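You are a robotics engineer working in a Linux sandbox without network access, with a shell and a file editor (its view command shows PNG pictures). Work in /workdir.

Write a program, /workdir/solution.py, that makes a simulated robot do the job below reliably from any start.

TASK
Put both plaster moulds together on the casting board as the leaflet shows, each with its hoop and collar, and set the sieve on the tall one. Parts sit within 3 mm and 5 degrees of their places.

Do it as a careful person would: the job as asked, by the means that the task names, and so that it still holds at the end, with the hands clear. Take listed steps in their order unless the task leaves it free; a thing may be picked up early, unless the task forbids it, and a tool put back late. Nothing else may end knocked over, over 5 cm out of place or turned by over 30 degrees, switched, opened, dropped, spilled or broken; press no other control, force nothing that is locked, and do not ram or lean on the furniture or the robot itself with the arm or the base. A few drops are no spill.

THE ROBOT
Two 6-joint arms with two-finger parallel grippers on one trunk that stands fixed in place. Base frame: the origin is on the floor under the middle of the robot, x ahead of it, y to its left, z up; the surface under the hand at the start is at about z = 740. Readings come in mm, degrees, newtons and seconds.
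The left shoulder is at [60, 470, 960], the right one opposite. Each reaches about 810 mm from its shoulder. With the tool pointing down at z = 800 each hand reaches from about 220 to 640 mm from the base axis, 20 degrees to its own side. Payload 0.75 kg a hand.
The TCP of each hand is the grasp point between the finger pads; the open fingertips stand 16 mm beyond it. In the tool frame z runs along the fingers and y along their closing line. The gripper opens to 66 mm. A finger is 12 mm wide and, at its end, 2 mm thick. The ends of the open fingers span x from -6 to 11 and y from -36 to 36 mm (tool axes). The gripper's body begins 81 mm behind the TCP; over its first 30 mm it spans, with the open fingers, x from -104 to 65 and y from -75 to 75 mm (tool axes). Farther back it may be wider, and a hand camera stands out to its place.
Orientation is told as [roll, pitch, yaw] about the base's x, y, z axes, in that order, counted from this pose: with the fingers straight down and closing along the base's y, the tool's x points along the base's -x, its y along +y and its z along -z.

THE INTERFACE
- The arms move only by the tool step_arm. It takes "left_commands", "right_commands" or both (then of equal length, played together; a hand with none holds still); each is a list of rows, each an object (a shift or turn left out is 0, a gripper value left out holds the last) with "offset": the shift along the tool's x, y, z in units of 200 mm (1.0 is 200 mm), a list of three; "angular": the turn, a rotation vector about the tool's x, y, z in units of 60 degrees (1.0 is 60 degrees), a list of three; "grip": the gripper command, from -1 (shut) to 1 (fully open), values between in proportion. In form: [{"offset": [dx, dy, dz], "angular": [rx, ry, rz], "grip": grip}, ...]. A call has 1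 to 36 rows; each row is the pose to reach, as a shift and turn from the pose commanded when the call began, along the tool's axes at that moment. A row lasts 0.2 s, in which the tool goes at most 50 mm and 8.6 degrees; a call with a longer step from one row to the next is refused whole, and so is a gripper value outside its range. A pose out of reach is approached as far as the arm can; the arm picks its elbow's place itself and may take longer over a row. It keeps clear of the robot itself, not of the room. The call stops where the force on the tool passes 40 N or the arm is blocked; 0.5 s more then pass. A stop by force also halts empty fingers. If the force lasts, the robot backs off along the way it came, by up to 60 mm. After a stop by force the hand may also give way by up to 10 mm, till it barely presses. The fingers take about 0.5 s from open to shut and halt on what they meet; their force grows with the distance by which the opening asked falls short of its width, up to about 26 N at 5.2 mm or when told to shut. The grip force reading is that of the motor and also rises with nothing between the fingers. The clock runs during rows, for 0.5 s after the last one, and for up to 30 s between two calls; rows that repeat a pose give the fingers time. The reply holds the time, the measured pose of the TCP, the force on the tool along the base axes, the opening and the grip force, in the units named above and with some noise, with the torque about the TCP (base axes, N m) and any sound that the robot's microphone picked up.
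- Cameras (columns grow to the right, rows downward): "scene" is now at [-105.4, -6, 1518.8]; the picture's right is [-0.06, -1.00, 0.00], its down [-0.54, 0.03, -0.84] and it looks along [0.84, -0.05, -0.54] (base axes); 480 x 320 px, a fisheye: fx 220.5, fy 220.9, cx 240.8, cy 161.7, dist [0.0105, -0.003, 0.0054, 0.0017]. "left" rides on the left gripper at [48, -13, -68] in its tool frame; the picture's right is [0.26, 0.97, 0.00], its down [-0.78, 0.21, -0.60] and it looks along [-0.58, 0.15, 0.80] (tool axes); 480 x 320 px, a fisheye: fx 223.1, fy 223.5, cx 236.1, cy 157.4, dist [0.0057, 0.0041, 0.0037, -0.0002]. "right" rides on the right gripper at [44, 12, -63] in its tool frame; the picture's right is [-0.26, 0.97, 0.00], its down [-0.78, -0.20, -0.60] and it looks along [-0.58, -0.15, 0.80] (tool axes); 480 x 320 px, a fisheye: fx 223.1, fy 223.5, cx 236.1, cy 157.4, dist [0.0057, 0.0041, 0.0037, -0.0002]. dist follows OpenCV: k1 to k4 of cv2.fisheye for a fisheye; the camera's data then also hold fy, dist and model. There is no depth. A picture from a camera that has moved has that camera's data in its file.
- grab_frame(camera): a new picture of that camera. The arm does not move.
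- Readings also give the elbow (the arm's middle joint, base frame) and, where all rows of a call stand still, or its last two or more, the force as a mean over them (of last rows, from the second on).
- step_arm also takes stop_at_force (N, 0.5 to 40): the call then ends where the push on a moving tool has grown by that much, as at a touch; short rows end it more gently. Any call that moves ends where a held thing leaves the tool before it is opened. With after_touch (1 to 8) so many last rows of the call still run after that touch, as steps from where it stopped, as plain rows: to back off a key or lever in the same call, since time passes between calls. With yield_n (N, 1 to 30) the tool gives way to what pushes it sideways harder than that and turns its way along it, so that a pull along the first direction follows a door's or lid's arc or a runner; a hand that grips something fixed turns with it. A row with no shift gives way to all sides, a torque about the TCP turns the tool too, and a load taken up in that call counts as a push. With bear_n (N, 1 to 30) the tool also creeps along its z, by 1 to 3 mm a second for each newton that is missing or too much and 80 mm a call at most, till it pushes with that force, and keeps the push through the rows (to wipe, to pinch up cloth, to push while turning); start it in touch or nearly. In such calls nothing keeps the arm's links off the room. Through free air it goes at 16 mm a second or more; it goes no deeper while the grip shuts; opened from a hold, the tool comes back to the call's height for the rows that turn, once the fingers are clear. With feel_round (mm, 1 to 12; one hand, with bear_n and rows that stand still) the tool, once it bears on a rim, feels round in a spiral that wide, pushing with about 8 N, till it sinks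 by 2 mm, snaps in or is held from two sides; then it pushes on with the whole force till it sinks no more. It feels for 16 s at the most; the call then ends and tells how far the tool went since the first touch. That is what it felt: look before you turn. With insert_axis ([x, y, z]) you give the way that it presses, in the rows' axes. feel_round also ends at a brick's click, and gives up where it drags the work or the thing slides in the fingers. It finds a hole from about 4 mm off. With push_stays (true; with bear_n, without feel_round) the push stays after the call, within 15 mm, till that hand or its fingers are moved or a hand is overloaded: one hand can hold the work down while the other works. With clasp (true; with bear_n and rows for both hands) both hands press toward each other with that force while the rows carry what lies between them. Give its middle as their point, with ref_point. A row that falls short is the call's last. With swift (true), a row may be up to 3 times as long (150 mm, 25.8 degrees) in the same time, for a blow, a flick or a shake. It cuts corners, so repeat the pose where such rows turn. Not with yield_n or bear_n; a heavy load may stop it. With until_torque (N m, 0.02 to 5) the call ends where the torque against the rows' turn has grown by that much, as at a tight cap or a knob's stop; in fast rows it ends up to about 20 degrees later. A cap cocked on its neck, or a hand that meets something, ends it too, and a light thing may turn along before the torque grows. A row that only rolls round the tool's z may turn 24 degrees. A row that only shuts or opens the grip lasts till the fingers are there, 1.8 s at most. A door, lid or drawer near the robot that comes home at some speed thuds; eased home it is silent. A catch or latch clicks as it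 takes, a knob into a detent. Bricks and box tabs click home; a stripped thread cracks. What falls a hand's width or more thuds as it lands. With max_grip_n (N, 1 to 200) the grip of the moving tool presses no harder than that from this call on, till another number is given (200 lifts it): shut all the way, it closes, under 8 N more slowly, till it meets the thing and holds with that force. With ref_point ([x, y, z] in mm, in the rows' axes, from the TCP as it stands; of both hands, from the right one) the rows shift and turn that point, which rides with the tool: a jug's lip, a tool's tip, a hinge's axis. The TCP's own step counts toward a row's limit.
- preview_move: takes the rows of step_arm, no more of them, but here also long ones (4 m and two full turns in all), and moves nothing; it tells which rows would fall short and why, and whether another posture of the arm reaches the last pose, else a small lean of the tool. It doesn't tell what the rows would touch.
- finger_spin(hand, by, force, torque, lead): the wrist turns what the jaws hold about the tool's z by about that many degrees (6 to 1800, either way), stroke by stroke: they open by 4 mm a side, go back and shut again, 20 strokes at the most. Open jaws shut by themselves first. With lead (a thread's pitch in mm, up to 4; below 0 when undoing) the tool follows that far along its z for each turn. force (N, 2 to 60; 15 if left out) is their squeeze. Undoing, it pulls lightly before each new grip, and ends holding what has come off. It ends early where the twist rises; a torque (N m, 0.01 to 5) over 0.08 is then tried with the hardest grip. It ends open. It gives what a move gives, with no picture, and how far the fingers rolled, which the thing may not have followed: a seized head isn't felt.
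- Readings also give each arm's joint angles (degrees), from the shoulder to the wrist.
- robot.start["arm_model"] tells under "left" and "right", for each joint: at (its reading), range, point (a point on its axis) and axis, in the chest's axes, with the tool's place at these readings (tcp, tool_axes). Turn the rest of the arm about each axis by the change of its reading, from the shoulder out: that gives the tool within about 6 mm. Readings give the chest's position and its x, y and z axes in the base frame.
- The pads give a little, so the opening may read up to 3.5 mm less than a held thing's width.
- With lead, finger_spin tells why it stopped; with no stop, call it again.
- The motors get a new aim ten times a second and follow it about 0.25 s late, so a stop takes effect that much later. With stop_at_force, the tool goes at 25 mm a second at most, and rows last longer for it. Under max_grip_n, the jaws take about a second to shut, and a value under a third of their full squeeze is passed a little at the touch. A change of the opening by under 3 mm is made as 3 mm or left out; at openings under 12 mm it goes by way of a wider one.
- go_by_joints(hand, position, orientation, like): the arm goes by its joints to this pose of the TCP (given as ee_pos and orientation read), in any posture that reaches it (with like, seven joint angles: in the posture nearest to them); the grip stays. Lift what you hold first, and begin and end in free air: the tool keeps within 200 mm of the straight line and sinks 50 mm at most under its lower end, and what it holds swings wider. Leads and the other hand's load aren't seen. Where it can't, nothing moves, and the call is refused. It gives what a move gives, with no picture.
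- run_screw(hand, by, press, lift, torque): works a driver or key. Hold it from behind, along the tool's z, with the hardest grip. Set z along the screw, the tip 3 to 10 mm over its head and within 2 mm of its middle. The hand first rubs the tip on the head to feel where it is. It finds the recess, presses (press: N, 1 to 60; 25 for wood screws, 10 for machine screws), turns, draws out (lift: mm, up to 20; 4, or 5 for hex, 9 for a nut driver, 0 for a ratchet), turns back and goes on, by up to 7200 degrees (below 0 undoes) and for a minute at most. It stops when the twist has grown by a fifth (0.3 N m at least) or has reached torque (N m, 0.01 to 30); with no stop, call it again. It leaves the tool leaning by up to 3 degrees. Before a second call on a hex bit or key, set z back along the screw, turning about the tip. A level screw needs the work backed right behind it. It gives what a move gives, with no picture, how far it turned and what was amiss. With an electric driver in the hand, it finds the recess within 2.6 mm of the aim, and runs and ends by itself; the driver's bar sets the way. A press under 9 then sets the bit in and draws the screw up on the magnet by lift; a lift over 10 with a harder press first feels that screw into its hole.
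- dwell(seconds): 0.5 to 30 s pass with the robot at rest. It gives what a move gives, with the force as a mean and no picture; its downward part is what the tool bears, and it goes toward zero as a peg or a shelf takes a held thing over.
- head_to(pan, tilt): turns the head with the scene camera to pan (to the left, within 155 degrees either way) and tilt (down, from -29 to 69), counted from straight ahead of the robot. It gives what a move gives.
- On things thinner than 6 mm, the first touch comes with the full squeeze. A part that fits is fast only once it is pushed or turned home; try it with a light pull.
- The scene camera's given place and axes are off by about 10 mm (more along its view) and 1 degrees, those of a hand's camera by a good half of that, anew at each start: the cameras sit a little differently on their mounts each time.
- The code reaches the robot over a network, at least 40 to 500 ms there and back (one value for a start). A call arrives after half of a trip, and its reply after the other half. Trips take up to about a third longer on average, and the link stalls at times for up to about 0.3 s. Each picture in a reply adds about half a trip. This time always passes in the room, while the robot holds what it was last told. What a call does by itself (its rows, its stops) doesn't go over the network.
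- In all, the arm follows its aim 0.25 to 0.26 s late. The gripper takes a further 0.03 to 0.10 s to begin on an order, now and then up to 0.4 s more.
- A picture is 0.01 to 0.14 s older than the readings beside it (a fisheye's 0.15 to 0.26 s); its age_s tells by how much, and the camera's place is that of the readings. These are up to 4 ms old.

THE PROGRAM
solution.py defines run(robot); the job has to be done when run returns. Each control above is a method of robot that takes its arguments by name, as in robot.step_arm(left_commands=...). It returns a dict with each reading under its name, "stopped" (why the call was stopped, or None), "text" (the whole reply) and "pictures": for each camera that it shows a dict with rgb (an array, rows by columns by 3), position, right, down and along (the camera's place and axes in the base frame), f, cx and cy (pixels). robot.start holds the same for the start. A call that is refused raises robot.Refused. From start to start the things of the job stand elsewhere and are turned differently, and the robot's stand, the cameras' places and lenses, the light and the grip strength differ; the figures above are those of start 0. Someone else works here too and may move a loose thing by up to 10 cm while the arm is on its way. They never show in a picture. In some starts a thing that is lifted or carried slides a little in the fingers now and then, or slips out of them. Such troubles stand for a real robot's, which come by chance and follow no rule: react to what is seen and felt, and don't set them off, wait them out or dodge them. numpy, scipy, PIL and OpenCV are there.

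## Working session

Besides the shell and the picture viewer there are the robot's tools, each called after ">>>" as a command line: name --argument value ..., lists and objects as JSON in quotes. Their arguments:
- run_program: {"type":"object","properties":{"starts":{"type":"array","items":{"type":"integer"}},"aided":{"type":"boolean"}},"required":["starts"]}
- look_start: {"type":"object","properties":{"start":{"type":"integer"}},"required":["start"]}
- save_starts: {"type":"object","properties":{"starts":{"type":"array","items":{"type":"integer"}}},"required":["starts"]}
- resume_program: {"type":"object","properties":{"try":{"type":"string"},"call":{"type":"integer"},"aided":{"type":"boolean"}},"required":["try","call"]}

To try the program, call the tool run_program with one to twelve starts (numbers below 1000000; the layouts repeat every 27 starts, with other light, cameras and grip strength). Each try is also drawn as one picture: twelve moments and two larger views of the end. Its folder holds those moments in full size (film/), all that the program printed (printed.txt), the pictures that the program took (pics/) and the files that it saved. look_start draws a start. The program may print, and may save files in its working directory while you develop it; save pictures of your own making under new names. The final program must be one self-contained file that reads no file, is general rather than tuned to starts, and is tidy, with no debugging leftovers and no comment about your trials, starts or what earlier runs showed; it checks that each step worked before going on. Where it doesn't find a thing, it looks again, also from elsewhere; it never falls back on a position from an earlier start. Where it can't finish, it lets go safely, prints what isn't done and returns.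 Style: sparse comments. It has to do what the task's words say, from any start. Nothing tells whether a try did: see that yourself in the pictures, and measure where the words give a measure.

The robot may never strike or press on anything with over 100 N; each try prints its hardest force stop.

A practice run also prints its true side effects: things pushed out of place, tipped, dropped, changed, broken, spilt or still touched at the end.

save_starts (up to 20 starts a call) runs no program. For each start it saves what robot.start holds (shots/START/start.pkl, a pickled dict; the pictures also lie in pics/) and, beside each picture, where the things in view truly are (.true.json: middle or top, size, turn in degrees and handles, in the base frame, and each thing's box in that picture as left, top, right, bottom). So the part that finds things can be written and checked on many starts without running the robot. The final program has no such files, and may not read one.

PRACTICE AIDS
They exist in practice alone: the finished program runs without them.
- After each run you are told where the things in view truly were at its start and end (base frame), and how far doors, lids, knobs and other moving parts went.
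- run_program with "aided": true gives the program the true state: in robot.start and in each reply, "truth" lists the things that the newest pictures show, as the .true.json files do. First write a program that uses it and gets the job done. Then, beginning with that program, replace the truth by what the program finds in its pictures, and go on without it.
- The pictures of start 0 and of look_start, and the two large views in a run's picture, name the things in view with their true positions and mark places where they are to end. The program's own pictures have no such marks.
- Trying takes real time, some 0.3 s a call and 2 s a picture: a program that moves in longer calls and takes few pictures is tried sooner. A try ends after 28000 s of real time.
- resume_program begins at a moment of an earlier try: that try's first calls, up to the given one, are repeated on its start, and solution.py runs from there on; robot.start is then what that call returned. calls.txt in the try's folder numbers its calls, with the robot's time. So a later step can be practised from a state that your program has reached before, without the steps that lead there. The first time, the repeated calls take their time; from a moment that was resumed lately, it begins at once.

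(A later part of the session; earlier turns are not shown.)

```bash
cd /workdir; sed -n 1000,1500p solution.py
```

```text
                    best = cost, [leg for leg, length in zip(legs, (distance, rise)) if length > 1]
        if best[1] is not None:
            break
    return best[1]


def crossing(world, side, corners, cloud, obstacles, margin):
    """Whether the joints can go evenly from corner to corner."""
    for a, b in zip(corners, corners[1:]):
        n = int((abs(b - a) * [1, 1, 1, .5, .5, .25]).max() / 1.3) + 2
        if clearance(world, [world.tool(side, q) for q in np.linspace(a, b, n)], cloud, obstacles).min() < margin:
            return False
    return True


def route(world, side, start, end, cloud, obstacles, lowest=20):
    """Legs (paths of joint angles) out and across, and legs down to the end, no higher than they have to be; or None."""
    if strain(world.joints_for(side, end)) == np.inf:
        return None
    for margin in (14, 7, 2):
        out, into = None, None
        for level in range(lowest, 240, 30):
            out, into = (new if new is not None else old for old, new in
                         zip((out, into), (exits(world, side, T, cloud, obstacles, level, margin) for T in (start, end))))
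            if out is not None and into is not None:
                a = out[-1][-1] if out else world.joints_for(side, start)
                b = into[-1][-1] if into else world.joints_for(side, end)
                for lift in (0, 6, 14) if level < 200 else (0, 6, 14, 25):
                    middle = (a + b) / 2 - [0, lift, 0, 0, 0, 0]
                    if crossing(world, side, (a, middle, b), cloud, obstacles, margin):
                        return [*out, np.array([a, middle, b])], [leg[::-1] for leg in into[::-1]]
    return None


# ------------------------------------------------------------------- moves

LIFT = 16
AWKWARD = 4.5


class Move:
    """One arm's taking a thing, which first rises by lift, to a goal with one grasp."""

    def __init__(self, side, thing, grasp, lift, goal, cost):
        self.side, self.thing, self.grasp, self.lift, self.goal, self.cost = side, thing, grasp, lift, goal, cost
        self.opening, self.place, self.aim = 0, None, np.zeros(3)

    @property
    def entry(self):
        return self.place.entry if self.place else LIFT

    @property
    def end(self):
        """The goal by the newest estimate."""
        return self.place.goal_near(self.thing.world, self.goal) if self.place else self.goal

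    def hand(self, rise, outward=.7):
        """The tool's pose that holds the thing so far above its end, and a mould's piece so far out from the axis."""
        outward *= bool(self.place and self.thing.shape.sector)
        return shift(*self.aim + [0, 0, rise]) @ self.end @ shift(outward, 0, 0) @ inv(self.thing.pose)


def reach_cost(world, side, T, rise):
    """The strain at the tool's poses and above them, with more near where an attempt has failed."""
    cost = np.maximum(*(strain(world.joints_for(side, shift(0, 0, z) @ T)) for z in (0, rise)))
    for U in (U for failed, U in world.failed if failed == side):
        cost = cost + 3 * np.exp(-np.linalg.norm((T - U) * [2, 2, 2, .04], axis=(-2, -1)))
    return cost


def takings(world, thing, W, rise):
    """Costs, sides and grasps for holding the thing at W, the cheapest first, whether or not there is room."""
    holds, found = grasps(thing, W), []
    for side in SIDES if holds else ():
        costs = reach_cost(world, side, W @ [grasp.pose for grasp in holds], rise)
        found += [(cost + grasp.cost, side, grasp) for cost, grasp in zip(costs, holds) if cost < np.inf]
    return sorted(found, key=lambda taking: taking[0])


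def best_takings(world, thing, W, rise, count):
    checked = ((cost + stance(world, side, thing, W, grasp)[0], side, grasp) for cost, side, grasp in takings(world, thing, W, rise))
    return list(itertools.islice((taking for taking in checked if taking[0] < np.inf), count))


def plan_move(world, thing, start, lift, goals, entry, held=None):
    """The cheapest move from start to one of the goals, which the thing enters from above; or None.
    held is the side and the grasp if the thing is in a hand already."""
    options = [(0, *held)] if held else takings(world, thing, start, lift)
    room = functools.cache(lambda side, k, grasp: stance(world, side, thing, [*goals, start][k], grasp)[0])
    queue, tries = [], 0
    for i, (cost, side, grasp) in enumerate(options):
        ends = np.array(goals) @ grasp.pose
        swing = abs(world.joints_for(side, ends) - world.joints_for(side, start @ grasp.pose))[:, 3:].sum(1)
        costs = cost + 1.5 * reach_cost(world, side, ends, entry + 5) + swing / 200
        queue += [(costs[k], False, i, k) for k in np.flatnonzero(costs < np.inf)]
    heapq.heapify(queue)
    while queue and tries < 12:
        cost, checked, i, k = heapq.heappop(queue)
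        _, side, grasp = options[i]
        if not checked:
            cost += 0 if held else room(side, -1, grasp)
            if cost < np.inf and room(side, k, grasp) < np.inf:
                heapq.heappush(queue, (cost + room(side, k, grasp), True, i, k))
            continue
        tries += 1
        ends = shift(0, 0, lift) @ start @ grasp.pose, shift(0, 0, entry) @ goals[k] @ grasp.pose
        if route(world, side, *ends, load_points(thing, inv(grasp.pose), grasp.width), others(world, thing)):
            return Move(side, thing, grasp, lift, goals[k], cost)
    return None


def free_spots(world, thing, rest):
    """Poses for the thing, resting so, on bare table among where things have stood: a row of 12 headings for each spot."""
    radius = np.linalg.norm(apply(rest, thing.shape.points)[:, :2], axis=1).max()
    for margin in (25, 15, 5):
        free = (world.clutter > radius + 20 + 2 * margin) & (world.bare > radius + margin) & (world.inland > radius / 2)
        spots = GROUND[::6, ::6][free[::6, ::6]]
        for shape, W in others(world, thing):
            spots = spots[shape.distance(apply(inv(W), spots + [0, 0, 10])) > radius + margin]
        if len(spots) > 8:
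            break
    return np.reshape([shift(*p) @ turned(rest, (0, 0, 0), range(0, 360, 30)) for p in spots], (-1, 12, 4, 4))


def ease(world, options, poses):
    """For each of a thing's poses, the cost of the cheapest of the options there."""
    costs = (cost + reach_cost(world, side, poses @ grasp.pose, LIFT) for cost, side, grasp in options)
    return functools.reduce(np.minimum, costs, np.full(poses.shape[:-2], np.inf))


def plan_detour(world, thing, start, lift, place, held=None, later=(), spots=None):
    """A move to a spot on the table from which either arm can take the thing to the place, also once the later things stand.
    Failing that, a move to any spot, at an infinite cost; or None."""
    spots = free_spots(world, thing, resting(thing.shape)) if spots is None else spots
    goals, entry, period, found = place.goals(world), place.entry, max(YAW_PERIOD[thing.kind] // 30, 1), []
    there = ease(world, [(0, *held)] if held else best_takings(world, thing, start, lift, 30), spots)
    with world.foreseeing(later):
        onward = ease(world, best_takings(world, thing, goals[0], entry, 20), spots)
    onward = np.tile(onward.reshape(-1, 12 // period, period).min(1), 12 // period)
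    costs = there + np.minimum(onward, 30) + np.linalg.norm(spots[..., :3, 3] - goals[0][:3, 3], axis=-1) / 300
    for k in [k for k in np.argsort(costs.min(1)) if costs[k].min() < np.inf][:14]:
        spot = spots[k, costs[k].argmin()]
        first = plan_move(world, thing, start, lift, [spot], LIFT, held)
        if first:
            with world.foreseeing(later):
                second = plan_move(world, thing, spot, LIFT, goals, entry)
            first.cost = max(first.cost, second.cost if second else np.inf) + 1.2
            found.append(first)
            if sum(move.cost < np.inf for move in found) == 3 or first.cost < AWKWARD:
                break
    return min(found, key=lambda move: move.cost, default=None)


def plan_turning(world, thing, start, place, held=None):
    """A move that leaves a toppled thing lying on its back or its face, where and how it is easiest to stand up; or None."""
    spots = free_spots(world, thing, resting(thing.shape, turn('y', 90) @ turn('z', 180 * (start[2, 0] > 0))))
    if not len(spots):
        return None
    there = ease(world, [(0, *held)] if held else best_takings(world, thing, start, LIFT, 30), spots)
    raising = [(grasp.cost, side, grasp) for grasp in grasps(thing, spots[0, 0]) for side in SIDES
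               if grasp.pose[2, 2] < -.6 and (spots[0, 0] @ grasp.pose)[2, 2] < -.6]
    costs = there + ease(world, raising, spots)
    for k in [k for k in np.argsort(costs.min(1)) if costs[k].min() < np.inf][:10]:
        spot = spots[k, costs[k].argmin()]
        move = plan_move(world, thing, start, LIFT, [spot], LIFT, held)
        if move and plan_detour(world, thing, spot, LIFT, place):
            return move
    return None


# ------------------------------------------------------------ the assembly

class Place:
    """Where one part goes: on the axis of its supports, so high above the table and so turned on the board."""

    def __init__(self, label, kind, supports, height, yaw, entry, aside=0):
        self.label, self.kind, self.supports, self.height = label, kind, supports, height
        self.yaw, self.entry, self.aside = yaw, entry, aside
        self.thing, self.checked = None, False

    def goals(self, world):
        """The poses, all equally right, in which the part may end."""
        under = [p.thing.pose if p.thing else p.goals(world)[0] for p in self.supports] or [world.board.pose]
        x, y, _ = np.mean([apply(W, [0, self.aside, TABLE + self.height - W[2, 3]]) for W in under], 0)
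        yaw = yaw_of(world.board.pose)
        if SHAPES[self.kind].sector:
            yaw += wrap(yaw_of(under[0]) - yaw, 90)
        return [planar(x, y, TABLE + self.height, yaw + self.yaw + more) for more in range(0, 360, max(YAW_PERIOD[self.kind], 15))]

    def stray(self, world, W):
        """How far a part at W is from the axis that the mould should have on the board."""
        if self.supports:
            return self.supports[0].stray(world, W)
        return (W[:3, 3] - apply(world.board.pose, [0, self.aside, 0]))[:2]

    def goal_near(self, world, W):
        return min(self.goals(world), key=lambda goal: abs(wrap(yaw_of(goal) - yaw_of(W))))

    def error(self, world, thing):
        """How far the thing is from sitting here; 1 is as much as can be let pass."""
        middle, goal = shift(*thing.shape.middle), self.goal_near(world, thing.pose)
        x = untwist(inv(goal @ middle) @ thing.pose @ middle)
        aside, yaw = (3.2, 5) if thing.shape.sector else (2.2, 4) if YAW_PERIOD[self.kind] > 1 else (2.2, 360)
        stray = 0 if thing.shape.sector else np.hypot(*self.stray(world, thing.pose))
        return max(np.hypot(*x[:2]) / aside, stray / 2.9, abs(x[2]) / 2.6, np.hypot(*x[3:5]) / 4, abs(x[5]) / yaw)


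def leaflet():
    """The places, step by step."""
    vase = Place('vase foot', 'vfoot', [], 16, 0, 15, aside=70)
    egg = Place('egg cup foot', 'efoot', [], 16, 90, 15, aside=-80)
    halves = [Place('egg cup half', 'half', [egg], 32, yaw, 14) for yaw in (0, 180)]
    quarters = [Place('vase quarter', 'quarter', [vase], 32, yaw, 14) for yaw in (0, 270, 180, 90)]
    hoops = [Place('blue hoop', 'bhoop', halves, 62.5, 90, 37), Place('red hoop', 'rhoop', quarters, 90, 90, 49)]
    collars = [Place('egg cup collar', 'ecollar', halves, 85.5, 0, 13), Place('vase collar', 'vcollar', quarters, 125.5, 0, 13)]
    return [[vase, egg], halves + quarters, hoops, collars, [Place('sieve', 'sieve', collars[1:], 149, 0, 13)]]


def lift_for(thing, place):
    return LIFT if thing.loose else max(place.entry, LIFT)


def plan_raising(world, thing, place, later=()):
    """The next move toward standing a toppled thing up; or None."""
    return plan_detour(world, thing, thing.pose, LIFT, place, later=later) or plan_turning(world, thing, thing.pose, place)


def plan_filling(world, place, spare):
    """The next move toward filling the place with one of the spare things; or None."""
    goals, standing = place.goals(world), [t for t in spare if not toppled(t.pose)]
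    moves = filter(None, (plan_move(world, t, t.pose, lift_for(t, place), goals, place.entry) for t in standing))
    direct = min(moves, key=lambda move: move.cost, default=None)
    if direct:
        direct.place = place
        if direct.cost < AWKWARD + 2 * direct.thing.detours:
            return direct
    for thing in [direct.thing] if direct else standing:
        detour = plan_detour(world, thing, thing.pose, lift_for(thing, place), place)
        if detour and detour.cost < (direct.cost if direct else np.inf):
            return detour
    return direct or next(filter(None, (plan_raising(world, t, place) for t in spare if toppled(t.pose))), None)


def place_for(places, thing):
    """The last of the open places that the thing may come to fill."""
    return [p for p in places if p.kind == thing.kind and not p.thing][-1]


def plan_staging(world, places, thing):
    """A move to a better spot for a part that has toppled, or that the moulds would hem in by its turn; or None."""
    place = place_for(places, thing)
    later = [(SHAPES[p.kind], p.goals(world)[0]) for p in places[:places.index(place)] if not p.thing]
    if toppled(thing.pose):
        return plan_raising(world, thing, place, later)

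    def cost():
        return min((taking[0] for taking in best_takings(world, thing, thing.pose, LIFT, 8)), default=np.inf)
    with world.foreseeing(later):
        then = cost()
    detour = plan_detour(world, thing, thing.pose, LIFT, place, later=later) if then > max(cost() + .2, 3.5) else None
    return detour if detour and detour.cost < then + 3 else None


def plan_setting_down(world, thing, start, place, held):
    """A move that puts a held thing on the table: upright if that can be done, at worst as it hangs; or None."""
    return (plan_detour(world, thing, start, 0, place, held) or toppled(start) and plan_turning(world, thing, start, place, held)
            or plausible(world, thing, thing.home) and plan_move(world, thing, start, 0, [thing.home], LIFT, held)
            or plan_detour(world, thing, start, 0, place, held, spots=free_spots(world, thing, resting(thing.shape, pose(start[:3, :3])))))


def plan_clearing(world, places, spare, points):
    """A move that takes the spare thing nearest to any of the points out of the way; or None."""
    def distance(thing):
        return min(np.hypot(*(thing.middle - point)[:2]) for point in points)
    for thing in sorted((t for t in spare if distance(t) < 170 and t.detours < 2), key=distance):
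        place = place_for(places, thing)
        posts = [(SHAPES['vfoot'], planar(*point[:2], TABLE, 0)) for point in points]
        with world.foreseeing(posts):
            spots = free_spots(world, thing, resting(thing.shape))
        if move := plan_detour(world, thing, thing.pose, lift_for(thing, place), place, spots=spots):
            return move
    return None


def vantages(world, side, target):
    """Up to three poses, well apart, from which the hand looks down at the target."""
    options, chosen = [], {}
    for bearing, lean, distance in itertools.product(range(0, 360, 30), (30, 15, 0), (100, 140)):
        T = planar(*target, bearing) @ turn('y', -lean) @ DOWN @ shift(0, 0, -distance)
        options.append((strain(world.joints_for(side, T)) - lean / 15 + distance / 80, bearing, T))
    for cost, bearing, T in sorted(options, key=lambda option: option[0]):
        if cost < 4 and all(abs(wrap(bearing - other)) > 45 for other in chosen) and clearance(world, [T], hand_points(66), others(world))[0] > 20:
            chosen[bearing] = T
    return sorted(list(chosen.values())[:3], key=lambda T: world.joints_for(side, T)[5])


# -------------------------------------------------------------------- arms

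PARK = np.array([0., -15, 115, 0, 80, 0])
ELBOW_SET, STRETCHED = 11.31, 9
SLACK = np.array([.04, .1, .06, .08, .08, .2])
LEARNING = np.array([.25, .5, .25, .25, .25, .25])
FAST, SLOW, CREEP = 30, 8, 4
WRIST = [3, 4, 5]


class Trouble(Exception):
    """A step didn't work; what was under way has to be planned anew."""


class NoWay(Trouble):
    """The hand has stayed where it was."""


def slopes_of(function, q):
    return np.array([(function(q + .01 * e) - function(q)) * 100 for e in np.eye(6)]).T


def read_joints(reply, side):
    """The joint readings in this model's terms, sharpened by the finer reading of the tool's place."""
    r, back, sign = reply[side + '_joint angles'], inv(read_pose(reply, side)), 1 if side == 'right' else -1
    q = np.array([sign * r[0], r[1] + ELBOW_SET, r[3] - ELBOW_SET, sign * r[4], r[5], sign * r[6]])

    def misfit(joints):
        return np.r_[untwist(back @ forward(side, joints)) * [.5, .5, .5, 1, 1, 1], joints - q]
    return q - np.linalg.lstsq(slopes_of(misfit, q), misfit(q), rcond=None)[0]


def row_length(A, B):
    x = untwist(inv(A) @ B)
    return max(np.linalg.norm(x[:3]), 5.5 * np.linalg.norm(x[3:]))


def eased(side, path, pace):
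    """The path's joint angles, row by row: at most pace mm apart, and closer at both ends."""
    dense = [path[0], *(q for a, b in zip(path, path[1:]) for q in np.linspace(a, b, int(abs(b - a).max() / 3) + 2)[1:])]
    steps = [max(row_length(forward(side, a), forward(side, b)), 4 * abs(b - a).max()) for a, b in zip(dense, dense[1:])]
    done = np.r_[0, np.cumsum(steps) + 1e-9]
    for n in itertools.count(2):
        speeds = np.minimum(pace, np.minimum(2 * 2.0 ** np.arange(n).clip(0, 9), 1.5 * 1.7 ** np.arange(n).clip(0, 9)[::-1]))
        if speeds.sum() >= done[-1]:
            marks = np.r_[0, np.cumsum(speeds)] * done[-1] / speeds.sum()
            return np.array([np.interp(marks, done, column) for column in np.transpose(dense)]).T


class Arm:
    """Drives an arm by joint angles, allowing for the friction and sag that keep each joint short of its command."""

    def __init__(self, robot, world, side):
        self.robot, self.world, self.side = robot, world, side
        self.mount = inv(read_pose(robot.start, side)) @ camera_pose(robot.start['pictures'][side])
        self.learnt, self.play, self.way = np.zeros((2, 6)), np.zeros(6), np.ones(6)
        self.note(robot.start)
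        self.command, self.synced = self.joints - self.lag(self.joints, 0), False
        self.resync()

    def note(self, reply):
        self.readings = list(reply[self.side + '_joint angles'])
        self.joints, self.width = read_joints(reply, self.side), reply[self.side + '_grip_width']

    @property
    def tool(self):
        return self.world.tool(self.side, self.joints + self.play)

    @property
    def parked(self):
        return abs(self.joints - PARK).max() < 5

    def lag(self, q, way):
        """Reading minus command where the joints come to rest from moving that way."""
        reach = UPPER * np.sin(np.radians(q[1])) + FORE * np.sin(np.radians(q[1] + q[2]))
        rising = np.array([-.17, .0016 * reach - .5, -.12, -.25, -.25, -.25]) + self.learnt[0]
        falling = np.array([.17, .0052 * reach, .7, .25, .25, .25]) + self.learnt[1]
        return (rising + falling) / 2 + way * (rising - falling) / 2

    def aim(self, command):
        """Sets the joints' command outright: finer than rows, but for free air only."""
        T = forward(self.side, command)
        angles = Rotation.from_matrix((T @ DOWN)[:3, :3]).as_euler('xyz', degrees=True)
        reply = self.robot.go_by_joints(hand=self.side, position=T[:3, 3].tolist(), orientation=angles.tolist(), like=self.readings)
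        self.note(reply)
        self.command, self.synced = command, not reply['stopped']
        if reply['stopped']:
            raise Trouble(f"the {self.side} arm was stopped ({reply['stopped']})")

    def resync(self):
        """Rows count from the pose last commanded; a short move upward by the joints makes that pose known."""
        self.aim(self.joints - [0, 3, 0, 0, 0, 0])

    def learn(self, q, driven):
        self.learnt[(self.way < 0).astype(int), range(6)] += np.clip(self.joints - q, -1, 1) * driven * LEARNING

    def nudge(self, step, free=True):
        moved, q = abs(step) > SLACK, self.joints + step
        if not q[2] > STRETCHED:
            raise Trouble('out of reach')
        self.way = np.where(moved, np.sign(step), self.way)
        self.aim(np.where(moved, q - self.lag(q, self.way), self.command))
        self.learn(q, moved * free)

    def glide(self, T):
        """A short move in which all joints start together: those that turn back take up their slack first."""
        q = self.world.joints_for(self.side, T) - self.play
        turns = (q - self.joints) * self.way < -SLACK
        if turns.any():
            self.aim(np.where(turns, self.joints - self.lag(self.joints, -.8 * self.way), self.command))
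        self.nudge(q - self.joints, free=False)

    def call(self, rows, **options):
        reply = self.robot.step_arm(**{self.side + '_commands': rows}, **options)
        self.note(reply)
        if reply['stopped'] or 'out of reach' in reply['text'] or 'would meet' in reply['text']:
            self.synced = 'commanded pose is now the measured' in reply['text']
            self.command = self.joints if self.synced else self.joints - self.lag(self.joints, 0)
            raise Trouble(f"the {self.side} arm was stopped ({reply['stopped'] or 'short of its aim'})")

    def send(self, commands, **options):
        rows, last = [], self.command
        for q in commands:
            n = int(row_length(forward(self.side, last), forward(self.side, q)) / 42) + 1
            rows, last = rows + list(np.linspace(last, q, n + 1)[1:]), q
        while rows:
            back = inv(forward(self.side, self.command))
            twists = (untwist(back @ forward(self.side, q)) for q in rows[:36])
            twists = list(itertools.takewhile(lambda x: np.linalg.norm(x[3:]) < 165, twists))
            self.call([dict(offset=(x[:3] / 200).tolist(), angular=(x[3:] / 60).tolist()) for x in twists], **options)
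            self.command, rows = rows[len(twists) - 1], rows[len(twists):]

    def follow(self, path, pace, free=True, **options):
        """Goes along a path of joint angles that begins about where the arm is; in free air it learns the lag."""
        path = eased(self.side, path, pace)
        path += np.outer(np.linspace(1, 0, len(path)), self.joints - path[0])
        at, command, commands, driven = self.joints, self.command, [], np.zeros(6, bool)
        for k, q in enumerate(path):
            ahead = path[min(k + 2, len(path) - 1)] - at
            turns = (ahead * self.way < -SLACK) & ((q - at) * self.way < SLACK / 4)
            self.way = np.where(turns, -self.way, self.way)
            moves = turns | (ahead * self.way > SLACK * ~driven)
            at = np.where(moves & ((q - at) * self.way > 0), q, at)
            command, driven = np.where(moves, at - self.lag(at, self.way), command), driven | moves
            commands.append(command)
        self.send(commands, **options)
        self.learn(at, driven * free)

    def line(self, T, pace=SLOW, **options):
        x = untwist(inv(self.tool) @ T)
        steps = np.linspace(0, 1, int(np.linalg.norm(x[:3]) / 5) + 2)
        path = np.array([self.world.joints_for(self.side, self.tool @ twist(x * s)) for s in steps]) - self.play
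        if np.isnan(path).any() or abs(np.diff(path, axis=0)).max() > 30:
            raise Trouble('out of reach')
        self.follow(path, pace, **options)

    def miss(self, T, point, q=None):
        """How a point of the tool has to shift, and the tool to turn, to get to T (base axes)."""
        A = self.world.tool(self.side, (self.joints if q is None else q) + self.play)
        return np.r_[apply(T, point) - apply(A, point), untwist(T @ inv(A))[3:]]

    def step_toward(self, T, point, used):
        """The change of the used joints that does most to bring a point of the tool to its place."""
        weights, step = np.array([1, 1, 1 if 1 in used else .1, .7, .7, 1]), np.zeros(6)
        J = slopes_of(lambda q: self.miss(T, point, q), self.joints)[:, used] * weights[:, None]
        step[used] = -np.linalg.solve(J.T @ J + .02 * np.eye(len(used)), J.T @ (self.miss(T, point) * weights))
        return step

    def settle(self, T, point=(0, 0, 0), tolerance=.9, height=4, coarse=3):
        """Brings a point of the tool over its place: the smaller the miss, the fewer of the stiff big joints are moved."""
        for _ in range(6):
            miss = self.miss(T, point)
            aside, tilt = np.hypot(*miss[:2]), np.hypot(*miss[3:5])
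            if abs(miss[2]) > height or aside > 8:
                used = [0, 1, 2, *WRIST]
            elif aside > coarse or tilt > coarse / 2:
                used = [0, 2, *WRIST]
            elif aside > tolerance or abs(miss[5]) > tolerance:
                used = WRIST
            else:
                return
            self.nudge(self.step_toward(T, point, used))

    def slide(self, T, point):
        """Settles a thing that rubs on its seat; the lag learnt there doesn't hold in free air."""
        learnt = self.learnt.copy()
        self.settle(T, point, tolerance=.6, height=8, coarse=6)
        self.learnt = learnt

    def relax(self):
        """Takes the push off whatever the hand touches."""
        self.send([self.joints - self.lag(self.joints, 0)])

    def grip(self, *widths):
        self.call([{'grip': float(width) / 33 - 1} for width in widths for _ in range(2)])

    def close(self, width):
        """Shuts the jaws on something that wide, in small steps lest it tip."""
        self.grip(*np.arange(min(width + 5, self.width - 3), max(width - 5, 0), -3.1), 0)


# ---------------------------------------------------------------- tracking

IN_HAND = np.array([2, 1, 2, 1.5, 3, 1.5])
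SET_DOWN = np.array([1.5, 1.5, 1.5, 1.2, 1.2, 1.5])
```

```bash
cd /workdir; sed -n 1500,2000p solution.py
```

```text
SET_DOWN = np.array([1.5, 1.5, 1.5, 1.2, 1.2, 1.5])
SEATED = (.8, .8, .3, .5, .5, 1.5)


def grab(thing, side, tool, grasp):
    """The closing jaws centre the thing between them."""
    held = inv(tool) @ thing.pose
    thing.put(shift(0, apply(inv(grasp) @ inv(held), (0, 0, 0))[1], 0) @ held, IN_HAND, side)


def tally(world, views, thing, W):
    """How much of the thing's outline at W agrees with the pictures, and how much of it they show."""
    return np.sum([(match.agreed, match.seen) for match in (world.match(view, thing, 2, W) for view in views)], 0)


def merit(world, views, thing, W):
    return tally(world, views, thing, W) @ [1, -.3]


def refit_held(world, view, thing):
    """Starts the estimate of a held thing anew if it has clearly slid or swung between the pads."""
    hand = world.hand(view)
    agreed, seen = tally(world, [view], thing, world.refine([view], thing, hand @ thing.pose, IN_HAND / 2, FINE, hand)[0])

    def fit(W, offsets=None):
        W = W if offsets is None else world.search([view], thing, [W], offsets @ hand[:3, :3].T)
        return world.refine([view], thing, W, IN_HAND, FINE, hand)[0]

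    def gain(W):
        """Merely showing more edges, or fewer, is no gain."""
        better, more = tally(world, [view], thing, W) - [agreed, seen]
        return better - max(.3 * more, agreed / max(seen, 1) * more) - np.linalg.norm(untwist(inv(hand) @ W @ inv(thing.pose)) / IN_HAND)
    swings = [0, 4, 8, 13, 19, *range(25, 80 if agreed < .3 * seen - 5 else 0, 6)]
    turns = [turn('y', swing) for swing in {*swings, *np.negative(swings)}] + [turn(axis, angle) for axis in 'xz' for angle in (-8, -4, 4, 8)]
    fits = [fit(hand @ T @ thing.pose, lattice((4.5, 1.5), (0, 1), (6, 1.5))) for T in turns]
    best = max([fit(hand @ thing.pose, lattice((1.5, .75), (.75, .75), (1.5, .75))), *fits], key=gain)
    best = max([best, *(fit(best @ turn('z', yaw)) for yaw in (-9, -6, -3, 3, 6, 9))], key=gain)
    if gain(best) > .04 * seen + 2:
        thing.put(inv(hand) @ best, IN_HAND / 2, view.name)


def refit_set(world, views, thing, goal, spread=SET_DOWN):
    """Finds a thing that has been let go: where it belongs, where it was thought to be, or near there."""
    offsets = lattice((4.5, 1.5), (4.5, 1.5), (3, 3))
    starts = [goal, thing.pose] + [world.search(views, thing, [W], offsets) for W in (goal, thing.pose)]
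    fits = [world.refine(views, thing, W, spread, FINE)[0] for W in starts]
    thing.put(fits[np.argmax([merit(world, views, thing, W) - doubt for W, doubt in zip(fits, (0, 2, 3, 3))])], SET_DOWN)


def refit_loose(world, view, thing):
    """A pose near the known one that fits the picture well, for a part that was misjudged or nudged; or None."""
    starts = (world.search([view], thing, [W], lattice((12, 1.5), (12, 1.5), (0, 1))) for W in turned(thing.pose, thing.middle, range(-21, 22, 7)))
    spread = FALLEN if tilt_of(thing.pose) > 3 else STANDING
    W, agreed = max((world.refine([view], thing, W, spread, FINE) for W in starts), key=lambda fit: fit[1])
    return (W, spread) if agreed > .5 else None


def agreements(world, view, things):
    tallies = {thing: tally(world, [view], thing, None) for thing in things}
    return {thing: agreed / seen for thing, (agreed, seen) in tallies.items() if seen > (60 if thing.loose else 25)}


def observe(world, view, reaches=FINE):
    """Brings the estimate up to date with a hand's picture, and loses the loose parts that are no longer where they were."""
    held = [t for t in world.parts if t.holder == view.name]
    world.age()
    for thing in held:
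        world.cov[thing.slot, thing.slot] += np.square(IN_HAND / 5)
        refit_held(world, view, thing)
    things = held + in_sight(world, view, 380)
    world.adjust({view: things}, reaches)
    agreement = agreements(world, view, things)
    refits = {t: refit_loose(world, view, t) for t in agreement if t.loose and agreement[t] < .42}
    if refits or min(agreement.values(), default=1) < .25:
        world.revert()
        for thing, refit in refits.items():
            if refit:
                thing.put(*refit)
            elif agreement[thing] < .3:
                thing.lose()
        world.adjust({view: [t for t in things if t.known and (refits.get(t) or agreement.get(t, 0) >= .25)]}, reaches)
    world.commit()


# ----------------------------------------------------------------- the job

# x, y, z, heading and lean of the left hand's views of the table; the right one's are mirrored.
SURVEY = [(440, 90, 975, 0, 0), (440, 190, 960, -90, 12), (500, 70, 960, -160, 22), (310, 100, 1000, 10, -5),
          (540, 170, 965, 15, 15), (330, 400, 985, 10, -10), (530, 420, 970, 0, 0), (480, 560, 975, -80, 0)]
MOST_TURNS, MOST_TROUBLES, MOST_SWEEPS = 120, 14, 8


def viewpoint(side, x, y, z, heading, lean):
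    bearing = np.degrees(np.arctan2(y - SHOULDER[side][1], x - SHOULDER[side][0]))
    return planar(x, y, z, bearing) @ turn('y', -lean) @ turn('z', heading - bearing) @ DOWN


class Job:
    def __init__(self, robot):
        self.robot, self.steps = robot, leaflet()
        self.places = [place for step in self.steps for place in step]
        self.world = self.new_world()
        self.arms = {side: Arm(robot, self.world, side) for side in SIDES}
        self.sweeps, self.reviewed, self.unstaged, self.hints, self.sought = 0, False, [], [], set()
        self.move, self.attempt, self.free_height = None, None, 0

    def new_world(self):
        return World(['board', 'fingers', 'fingers', *(place.kind for place in self.places)])

    def load(self, arm):
        return next((t for t in self.world.parts if t.holder == arm.side), None)

    def spare(self):
        return [t for t in self.world.parts if t.known and all(t is not place.thing for place in self.places)]

    def missing(self):
        return {t for t in self.world.parts if not t.known}

    def uppermost(self):
        """The filled places that carry nothing."""
        return [p for p in self.places if p.thing and not any(q.thing and p in q.supports for q in self.places)]

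    # Seeing

    def picture(self, name):
        reply = self.robot.dwell(seconds=1.0)
        for arm in self.arms.values():
            arm.note(reply)
        picture = self.robot.grab_frame(camera=name)['pictures'][name]
        view = View(name, picture, self.arms[name].mount, self.arms[name].width) if name in SIDES else View(name, picture)
        if name in SIDES and np.isnan(view.joints).any():
            view.joints = self.arms[name].joints
        self.world.mask(view)
        return view

    def look(self, arm, reaches=FINE, released=None, goal=None):
        view = self.picture(arm.side)
        if released:
            refit_set(self.world, [view], released, goal)
        observe(self.world, view, reaches)
        arm.play = view.play
        if self.load(arm) and arm.width < 1:
            raise Trouble(f'the {self.load(arm).kind} has slipped out of the fingers')
        return view

    def sweep(self):
        """Pictures of the whole table from the head and from both hands, from somewhat other places each time."""
        dx, dy, dz = -25 * abs(np.sin(1.1 * self.sweeps)), 30 * np.sin(2.4 * self.sweeps), 10 * (self.sweeps > 0)
        self.robot.head_to(pan=dy / 4, tilt=50)
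        self.sweeps += 1
        views = [self.picture('scene')]
        for (side, arm), sign in zip(self.arms.items(), (1, -1)):
            arm.grip(66)
            for x, y, z, heading, lean in SURVEY:
                arm.follow([arm.joints, inverse(side, viewpoint(side, x + dx, sign * (y + dy), z + dz, sign * heading, lean))], FAST)
                views.append(self.picture(side))
            arm.follow([arm.joints, PARK], FAST)
        return views

    def survey(self):
        self.world = self.new_world()
        for arm in self.arms.values():
            arm.world = self.world
            arm.follow([arm.joints, PARK], FAST)
        views = self.sweep()
        if not calibrate(self.world, views):
            raise Trouble('the casting board was not found')
        find(self.world, views)
        self.world.commit()
        map_ground(self.world, views)
        self.unstaged = self.spare()

    def search(self):
        """Looks the table over again for what is missing or has moved."""
        world = self.world
        for arm in self.arms.values():
            self.park(arm)
        views = self.sweep()
        world.age()
        world.adjust({view: in_sight(world, view) for view in views})
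        for thing in self.spare():
            agreed, seen = tally(world, best_views(world, views, thing, thing.pose), thing, None)
            if agreed < .3 * seen:
                self.hints.append((thing.kind, thing.pose))
                thing.lose()
        world.revert()
        missing = self.missing()
        seats = [(p.kind, p.goals(world)[0]) for p in self.places if not p.thing and all(q.thing for q in p.supports)]
        find(world, views, self.hints + seats)
        world.commit()
        map_ground(world, views)
        self.sought = self.missing()
        self.unstaged += missing - self.sought

    def inspect(self, place):
        """Looks at the doubtful parts of one mould from several sides, and reopens the places of those that sit wrong."""
        world, target = self.world, place.thing.middle
        places = [p for p in self.places if p.thing and not p.checked and np.hypot(*(p.thing.middle - target)[:2]) < 80]
        poses = {side: vantages(world, side, np.mean([p.thing.middle for p in places], 0)) for side in SIDES}
        arm = max(self.arms.values(), key=lambda arm: (len(poses[arm.side]), not arm.parked))
        self.make_way(arm)
        views = []
        for T in poses[arm.side]:
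            with contextlib.suppress(NoWay):
                self.travel(arm, T)
                arm.grip(66)
                views.append(self.look(arm))
        if not views:
            raise Trouble(f'found no view of the {place.label}')
        for p in places:
            refit_set(world, views, p.thing, p.goal_near(world, p.thing.pose), 2 * SET_DOWN)
            agreed, seen = tally(world, views, p.thing, None)
            if agreed < .25 * seen:
                self.hints.append((p.kind, p.thing.pose))
                p.thing.lose()
            if p.thing.known and p.error(world, p.thing) < 1:
                self.accept(p)
            else:
                p.thing = None
        if not all(p.thing for p in places):
            raise Trouble('not sitting right: ' + ', '.join(p.label for p in places if not p.thing))

    def accept(self, place):
        place.checked = True
        if place.thing.shape.sector:
            place.thing.put(place.goals(self.world)[0], SEATED)

    # Moving

    def travel(self, arm, T, descend=True):
        """Takes the hand to T, or to above it; high over the table while some part's place isn't known."""
        world, thing = self.world, self.load(arm)
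        cloud = load_points(thing, thing.pose, arm.width) if thing else hand_points(min(round(arm.width), 66))
        levels = (110, 20) if self.missing() else (20,)
        legs = next(filter(None, (route(world, arm.side, arm.tool, T, cloud, others(world), level) for level in levels)), None)
        if legs is None:
            raise NoWay(f'no clear way for the {arm.side} hand')
        for leg in legs[0] + legs[1] * descend:
            if abs(leg - leg[0]).max() > .3:
                arm.follow(leg, FAST if leg is legs[0][-1] else 14)

    def park(self, arm):
        if not arm.parked:
            self.travel(arm, self.world.tool(arm.side, PARK))

    def make_way(self, arm):
        for other in self.arms.values():
            if other is not arm:
                self.park(other)

    def lookout(self, arm, T):
        """A pose from which the hand sees the surroundings of T."""
        for distance in (110, 90, 70, 50):
            for U in (T @ shift(0, 0, -distance), shift(0, 0, distance) @ T):
                if strain(self.world.joints_for(arm.side, U)) < 8 and clearance(self.world, [U], hand_points(66), others(self.world))[0] > 14:
                    return U
        return None

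    def sight(self, arm, thing, reaches=FINE):
        self.look(arm, reaches)
        if not thing.known:
            raise Trouble(f'the {thing.kind} is not where it was')

    def pick(self, move):
        world, arm, thing, grasp = self.world, self.arms[move.side], move.thing, move.grasp
        self.make_way(arm)
        self.move, self.attempt = move, (arm.side, thing.pose @ grasp.pose)
        above = self.lookout(arm, thing.pose @ grasp.pose)
        if above is not None:
            self.travel(arm, above)
            arm.grip(66)
            self.sight(arm, thing, WIDE)
        cost, move.opening = stance(world, arm.side, thing, thing.pose, grasp)
        if cost == np.inf:
            raise Trouble(f'no room to take the {thing.kind} that way')
        arm.grip(move.opening)
        self.travel(arm, thing.pose @ grasp.pose @ grasp.way[-1])
        self.sight(arm, thing)
        T = thing.pose @ grasp.pose
        arm.settle(T @ grasp.way[-1], tolerance=1.5)
        arm.line(shift(0, 0, 1) @ T)
        arm.settle(T, tolerance=1.2, height=1.8)
        arm.close(grasp.width)
        if abs(arm.width - grasp.width + 1) > 4 or arm.width < 1:
            raise Trouble(f'the fingers missed the {thing.kind}')
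        if thing.loose or thing.home is None:
            thing.home = thing.pose
        grab(thing, arm.side, arm.tool, grasp.pose)
        self.free_height = arm.tool[2, 3] + move.lift
        arm.line(shift(0, 0, move.lift + 2) @ arm.tool)
        self.look(arm)

    def lower(self, arm, move, allowance):
        """Lines the held thing up, lowers it and tells whether it went down to within the allowance."""
        thing, hand, entry = move.thing, move.hand, move.entry
        arm.glide(hand(entry))
        arm.settle(hand(entry), thing.foot)
        self.look(arm)
        arm.settle(hand(entry), thing.foot)
        deep = entry > 25
        for rise in (entry - 17, 0) if deep else (0,):
            arm.glide(shift(0, 0, arm.miss(hand(rise + 2.5), thing.foot)[2]) @ arm.tool)
            if not rise and arm.miss(hand(0), thing.foot)[2] < .5:
                arm.line(shift(0, 0, arm.miss(hand(-2), thing.foot)[2]) @ arm.tool, CREEP, free=False)
            self.look(arm)
            miss = arm.miss(hand(rise), thing.foot)
            if -miss[2] > (8 if rise else allowance) or np.hypot(*miss[3:5]) > (8 if deep else 4.5):
                return False
        return True

    def seat(self, arm, move):
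        """Pressing down slides a thing away from the arm, so it is aimed a little short, and more aside after each miss."""
        T, thing, shallow = move.hand(0), move.thing, bool(move.place and move.entry < 25)
        move.aim[:2] = -shallow * (.5 * unit(T[:2, 3] - SHOULDER[arm.side][:2]) + 1.2 * T[:2, 2])
        self.look(arm)
        for allowance in (2.3, 2.6, 3, 3, 3) if shallow else (3,) * 4:
            if self.lower(arm, move, allowance):
                move.aim[:] = 0
                return arm.relax()
            move.aim[:2] += .7 * shallow * unit(arm.miss(move.hand(0), thing.foot)[:2] - move.aim[:2])
            arm.line(shift(0, 0, arm.miss(move.hand(move.entry + 3), (0, 0, 0))[2]) @ arm.tool, free=False)
            beside = [p.thing for p in self.uppermost() if np.hypot(*(p.thing.middle - move.end[:3, 3])[:2]) < 50]
            if min(agreements(self.world, self.look(arm), beside).values(), default=1) < .3:
                raise Trouble(f'the {thing.kind} has pushed another part aside')
        raise Trouble(f'the {thing.kind} does not go in')

    def true_up(self, arm, move):
        """Uses the play of its seat to slide the thing toward the mould's axis, and a mould's piece in against the foot's boss."""
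        stray = move.place.stray(self.world, move.end)
        move.aim[:2] = -unit(stray) * min(np.hypot(*stray), 1.2)
        for _ in range(1 if move.thing.shape.sector else 2):
            if np.hypot(*arm.miss(move.hand(0, -1), move.thing.foot)[:2]) < .7:
                break
            arm.slide(move.hand(0, -1), move.thing.foot)
            arm.relax()
            self.look(arm)

    def release(self, arm, move):
        """Lets go, backs off and looks at how the thing stands."""
        world, thing, place = self.world, move.thing, move.place
        move.opening = stance(world, arm.side, thing, move.end, move.grasp)[1]
        thing.put(arm.tool @ thing.pose, SET_DOWN)
        thing.detours += not place
        if place:
            place.thing, place.checked = thing, False
        arm.grip(move.opening)
        above = self.lookout(arm, arm.tool)
        arm.line(arm.tool @ move.grasp.way[-1])
        self.move = self.attempt = None
        if above is not None:
            self.travel(arm, above)
            arm.grip(66)
        agreed, seen = tally(world, [self.look(arm, released=thing, goal=move.end)], thing, None)
        if place and not thing.known:
            place.thing = None
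        elif place and agreed > .4 * seen + 5 and place.error(world, thing) < .8:
            self.accept(place)

    def put(self, move):
        arm = self.arms[move.side]
        self.move, self.attempt = move, (arm.side, move.hand(0))
        self.travel(arm, move.hand(move.entry + 5, 5), descend=False)
        self.look(arm, WIDE)
        self.travel(arm, move.hand(move.entry + 5, 5))
        self.free_height = move.hand(move.entry + 3)[2, 3]
        self.seat(arm, move)
        if move.place and move.entry < 25:
            self.true_up(arm, move)
        self.release(arm, move)

    def carry_out(self, move):
        self.pick(move)
        self.put(move)

    # Troubles

    def recover(self):
        """After a trouble, gets the hand free and empty."""
        move, world = self.move, self.world
        if self.attempt:
            world.failed.append(self.attempt)
        self.attempt = None
        for arm in self.arms.values():
            if not arm.synced:
                arm.resync()
        if move is None:
            return
        arm, thing = self.arms[move.side], move.thing
        for place in self.uppermost():
            place.checked &= np.hypot(*(place.thing.middle - arm.tool[:3, 3])[:2]) > 110
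        if thing.holder and arm.width > 1:
            self.put_aside(arm, move)
            return
        if thing.holder:
            self.hints.append((thing.kind, arm.tool @ thing.pose))
            thing.lose()
        self.move = None
        if 1 < arm.width < move.opening - 1:
            arm.grip(move.opening)
        if arm.tool[2, 3] < TABLE + 200:
            arm.line(arm.tool @ move.grasp.way[-1])

    def put_aside(self, arm, move):
        """Sets the held thing on the table, to be taken anew; with no spot for it, the move is tried again."""
        thing, rise, self.free_height = move.thing, self.free_height - arm.tool[2, 3], 0
        if rise > 2:
            arm.line(shift(0, 0, rise) @ arm.tool, free=False)
        self.look(arm)
        grasp = copy.copy(move.grasp)
        grasp.pose = inv(thing.pose)
        self.put(plan_setting_down(self.world, thing, arm.tool @ thing.pose, place_for(self.places, thing), (arm.side, grasp)) or move)

    def let_go(self, arm, thing):
        """Sets a held thing down on whatever is below it."""
        poses = [shift(0, 0, -drop) @ arm.tool for drop in range(0, 250, 2)]
        gaps = clearance(self.world, poses, load_points(thing, thing.pose, arm.width), others(self.world))
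        with contextlib.suppress(Trouble):
            arm.line(poses[np.argmax(gaps < .5)], free=False, stop_at_force=15)
        thing.put(arm.tool @ thing.pose, SET_DOWN)
        arm.grip(min(arm.width + 10, 66))
        arm.line(arm.tool @ shift(0, 0, -45))

    # The order of work

    def advance(self):
        """Does the next thing that there is to do; False once the job is done."""
        world = self.world
        if world.clutter is None:
            self.survey()
        elif place := next((p for p in self.places if p.thing and not p.checked), None):
            self.inspect(place)
        elif self.missing() - self.sought and self.sweeps < MOST_SWEEPS:
            self.search()
        elif self.unstaged:
            thing = self.unstaged[0]
            if thing in self.spare() and thing.loose and (move := plan_staging(world, self.places, thing)):
                self.carry_out(move)
            self.unstaged.pop(0)
        elif step := next((step for step in self.steps if not all(p.thing for p in step)), None):
            self.fill([p for p in step if not p.thing])
        elif not self.reviewed:
            self.reviewed = True
            for place in self.uppermost():
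                place.checked = False
        else:
            return False
        return True

    def fill(self, places):
        """Makes a move toward filling the first of the places for which there is one."""
        for place in places:
            spare = [t for t in self.spare() if t.kind == place.kind]
            place.thing, place.checked = next((t for t in spare if place.error(self.world, t) < .8), None), False
            if place.thing:
                return
            if move := plan_filling(self.world, place, spare):
                return self.carry_out(move)
        self.unblock(places[0])

    def unblock(self, place):
        """With no move left for a place: clears its neighbours away, or else doubts what was seen."""
        wanted = [t for t in self.spare() if t.kind == place.kind]
        points = [t.middle for t in wanted] + [place.goals(self.world)[0][:3, 3]]
        if wanted and (move := plan_clearing(self.world, self.places, [t for t in self.spare() if t not in wanted], points)):
            return self.carry_out(move)
        for thing in wanted:
            self.hints.append((thing.kind, thing.pose))
            thing.lose()
        self.sought = set()
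        raise Trouble(f'found no way to bring the {place.label}')

    def work(self):
        troubles = 0
        for _ in range(MOST_TURNS):
            try:
                self.recover()
                if not self.advance():
                    return
            except (Trouble, self.robot.Refused) as trouble:
                print(trouble)
                troubles += 1
                if troubles == MOST_TROUBLES:
                    return

    def finish(self):
        for arm in self.arms.values():
            with contextlib.suppress(Trouble, self.robot.Refused):
                if self.load(arm):
                    self.let_go(arm, self.load(arm))
                self.park(arm)
        undone = [place.label for place in self.places if not (place.thing and place.checked)]
        print('Not done: ' + ', '.join(undone) if undone else 'Both moulds are together, with the sieve on the tall one.')


def run(robot):
    job = Job(robot)
    try:
        job.work()
    finally:
        job.finish()
```

```bash
cd /workdir/dev; cat t53.py; echo ------; cat t47.py; echo -----; cat rp.py; echo ----; cat ld.py; ls ../runs | tail -30
```

```text
from ld import *
import f_find
run,call=sys.argv[1],int(sys.argv[2])
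L,S=files(run); k1=next(k for k,_ in S if k>call); w,places,s,k=load(run,call); V=views_of(run,w,k,k1)[-17:]
w.age(); w.adjust({v:in_sight(w,v) for v in V}); w.revert(); miss=[t for t in w.parts if not t.known]; print(k,k1,[t.kind for t in miss])
T=[x for _,_,rep in L['log'][k:k1] for x in rep.get('truth') or []]
for t in miss:
    filled=occupancy(w,V)
    for score,W in upright_guesses(filled,t,3):
        W2,a=verify_upright(w,V,t,W); print('up',round(float(score),2),apply(W,t.shape.middle),round(yaw_of(W)),'->',apply(W2,t.shape.middle),round(yaw_of(W2)),round(a,2))
    for score,W in fallen_guesses(filled,t,3):
        W2,a=verify_fallen(w,V,t,W); print('fa',round(float(score),2),apply(W,t.shape.middle),round(tilt_of(W)),'->',apply(W2,t.shape.middle),round(tilt_of(W2)),round(yaw_of(W2)),round(a,2))
    x=[x for x in T if KIND.get(x['name'])==t.kind][-1]; W=true_pose(x); print(x['centre'],x['yaw'])
    W2,a=verify_upright(w,V,t,W); print('true',apply(W2,t.shape.middle),round(yaw_of(W2)),a)
    ims=[]
    for v in best_views(w,V,t,W2):
        m=w.match(v,t,2,W2); uv=m.spots-m.offsets[:,None]*m.normals; c=np.clip(uv.mean(0).astype(int),[70,70],[410,250]); 
        raw=cv2.resize(v.rgb[c[1]-70:c[1]+70,c[0]-70:c[0]+70].astype(np.uint8),None,fx=2.5,fy=2.5,interpolation=cv2.INTER_CUBIC); im=raw.copy()
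        for u in (uv-c+70.5)*2.5: cv2.circle(im,tuple(u.astype(int).tolist()),1,(0,255,0),-1)
        ul=cv2.resize((255*unlike_wood(w,v)[c[1]-70:c[1]+70,c[0]-70:c[0]+70]).astype(np.uint8),None,fx=2.5,fy=2.5)
        ims.append(np.vstack([raw,im,np.dstack([ul]*3)]))
    cv2.imwrite('/workdir/tmp/a.png',np.hstack(ims)[...,::-1])
------
from ds import *
import f_find
DBG=[]; _v=f_find.verify_upright
def verify(world,views,thing,W):
    r=_v(world,views,thing,W); DBG.append((thing.kind,apply(r[0],thing.shape.middle),r[1],tilt_of(r[0]))); return r
f_find.verify_upright=verify
def go(n):
    DBG.clear(); t0=time.time(); w,V,T=make(n); find(w,V,[] if 'lying' in sys.argv else None); w.commit(); map_ground(w,V); s=f'{n} {time.time()-t0:.0f}s'
    d=lambda k,m,tl:min(np.linalg.norm(m-x['centre'])+99*(KIND.get(x['name'])!=k)+abs(tl-x['tilt'])/4 for x in T)
    for t in w.parts:
        if not t.known: s+=f' MISS {t.kind} '+str([(round(a,2),m.round()) for k,m,a,tl in DBG if k==t.kind and d(k,m,tl)<15][-1:]); continue
        e=d(t.kind,t.middle,tilt_of(t.pose)); s+=f' {t.kind[:2]}'+'%.2f'%max(a for k,m,a,tl in DBG if k==t.kind and np.linalg.norm(m-t.middle)<15)+(f' BAD{e:.0f}' if e>12 else '')
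    s+=' | false '+str(sorted([(round(float(a),2),k,m.round().tolist()) for k,m,a,tl in DBG if d(k,m,tl)>15])[-1:])
    im=plan_img(w,f'/workdir/tmp/m_{n}.png',1); cv2.putText(im,n[9:],(3,18),0,.6,(255,255,255),1); return s,im
if __name__=='__main__':
    from multiprocessing import Pool
    ims=[]
    for s,im in Pool(2).imap(go,[a for a in sys.argv[1:] if '_' in a] or SETS): print(s,flush=True); ims.append(im)
    while len(ims)%4: ims.append(ims[0]*0)
    cv2.imwrite('/workdir/tmp/a.png',np.vstack([np.hstack(ims[i:i+4]) for i in range(0,len(ims),4)]))
-----
"""Replays a run with its own solution.py up to a call and gives a snapshot in the current modules."""
from ld import *
import types,io,os
class End(BaseException): pass
def replay_to(name,call):
    cache=f'/workdir/tmp/rp_{name}_{call}.pkl'
    if not os.path.exists(cache):
        d=glob.glob(f'/workdir/runs/{name}*')[0]; L=files(name)[0]; src=open(d+'/solution.py').read().split('#DEV')[0]
        M=types.ModuleType('old'); exec(compile(src,'old','exec'),M.__dict__)
        class R:
            start=L['start']; Refused=type('Refused',(Exception,),{}); k=0
            def __getattr__(s,n):
                def f(**kw):
                    if R.k>=call: raise End
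                    nm,k0,rep=L['log'][R.k]
                    assert nm==n,('DIVERGED',R.k,nm,n)
                    R.k+=1; return rep
                return f
        job=M.Job(R())
        try:
            with contextlib.redirect_stdout(io.StringIO()): job.work()
        except End: pass
        w=job.world; m=job.move
        s=dict(state=w.state.copy(), cov=w.cov.copy(), things=[(t.kind, t.known, t.holder, getattr(t, 'anchor', None), getattr(t, 'rest', None)) for t in w.things], clutter=w.clutter, bare=w.bare, failed=list(w.failed), field=w.field,
            arms={s: (a.joints.copy(), a.play.copy(), a.width) for s, a in job.arms.items()}, placed=[p.thing and w.things.index(p.thing) for p in job.places], hints=list(job.hints),
            move=m and (m.side,w.things.index(m.thing),m.grasp.__dict__,m.goal))
        pickle.dump(s,open(cache,'wb'))
    s=pickle.load(open(cache,'rb'))
    w=World([t[0] for t in s['things']]); w.state,w.mean,w.cov=s['state'].copy(),s['state'].copy(),s['cov'].copy(); w.posterior=w.cov
    for t,(_,kn,h,a,r) in zip(w.things,s['things']): t.known,t.holder,t.anchor,t.rest=kn,h,a,r
    w.clutter,w.bare,w.failed,w.field=s['clutter'],s['bare'],s['failed'],s['field']; w.inland=w.bare-60
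    places=[p for st in leaflet() for p in st]
    for p,i in zip(places,s['placed']): p.thing=i and w.things[i]; p.checked=bool(i)
    m=None
    if s['move']:
        side,i,gd,goal=s['move']; g=Grasp.__new__(Grasp); g.__dict__.update(gd); m=Move(side,w.things[i],g,LIFT,goal,0)
    return w,places,s,m
----
"""Loads a snapshot of a run into the current modules."""
from j_job import *
from devkit import *
import pickle,glob,sys,time
np.set_printoptions(suppress=True,linewidth=200,precision=1)
@functools.cache
def files(run):
    d=glob.glob(f'/workdir/runs/{run}*')[0]; return pickle.load(open(d+'/log.pkl','rb')),pickle.load(open(d+'/snaps.pkl','rb'))
def load(run,call=10**6):
    L,S=files(run); k,s=[x for x in S if x[0]<=call][-1]
    w=World([t[0] for t in s['things']]); w.state,w.mean,w.cov=s['state'].copy(),s['state'].copy(),s['cov'].copy(); w.posterior=w.cov
    for t,(_,kn,h,a,r) in zip(w.things,s['things']): t.known,t.holder,t.anchor,t.rest=kn,h,a,r
    w.clutter,w.bare,w.failed=s['clutter'].astype(float),s['bare'].astype(float),list(s['failed'])
    w.field=s.get('field'); w.inland=s['inland'].astype(float) if 'inland' in s else w.bare-60
    if 'field' not in s:
        s0=S[0][1]; out=np.ones(CELLS,np.uint8); cells=np.vstack([apply(a@r,SHAPES[k].points)-CORNER for k,kn,h,a,r in s0['things'] if kn and not h])[:,1::-1]/CELL
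        cv2.fillConvexPoly(out,cv2.convexHull(cells.astype(np.int32)),0); w.field=(ndimage.distance_transform_edt(out)*CELL<170)&(s0['clutter']>20)
    places=[p for st in leaflet() for p in st]
    for p,i in zip(places,s['placed']): p.thing=i and w.things[i]; p.checked=bool(i)
    return w,places,s,k
def views_of(run,w,a,b):
    L,_=files(run); V=[]
    for k in range(a,min(b,len(L['log']))):
        n,kw,rep=L['log'][k]
        if n=='grab_frame':
            c=kw['camera']; pic=rep['pictures'][c]
            v=View(c,pic) if c=='scene' else View(c,pic,inv(read_pose(L['start'],c))@camera_pose(L['start']['pictures'][c]),L['log'][k-1][2][c+'_grip_width'])
            v.k=k; w.mask(v); V.append(v)
    return V
def truth(run,call):
    L,_=files(run); T={}
    return next((rep['truth'] for _,_,rep in L['log'][:call][::-1] if rep.get('truth')),None)
def plan_img(w,name='/workdir/tmp/a.png',s=3):
    im=np.dstack([np.clip(w.clutter*3,0,200),np.clip(w.bare*3,0,200),np.clip(w.clutter*3,0,200)]).astype(np.uint8); im=cv2.resize(im,None,fx=s,fy=s,interpolation=cv2.INTER_NEAREST)
    for t in w.standing():
        for p in (apply(t.pose,t.shape.points)-CORNER)[:,1::-1]/CELL*s: cv2.circle(im,tuple(p.astype(int).tolist()),0,(0,0,255),-1)
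    im=np.ascontiguousarray(im[::-1,::-1]); cv2.imwrite(name,im); return im
027_start63
027_start67
027_start68
027_start71
027_start75
027_start79
028_start135
028_start138
028_start142
028_start145
028_start146
028_start147
028_start150
028_start151
028_start62
028_start63
028_start68
028_start71
029_start135
029_start142
029_start147
029_start152
029_start153
029_start154
029_start155
029_start157
029_start158
029_start159
029_start161
029_start68
```

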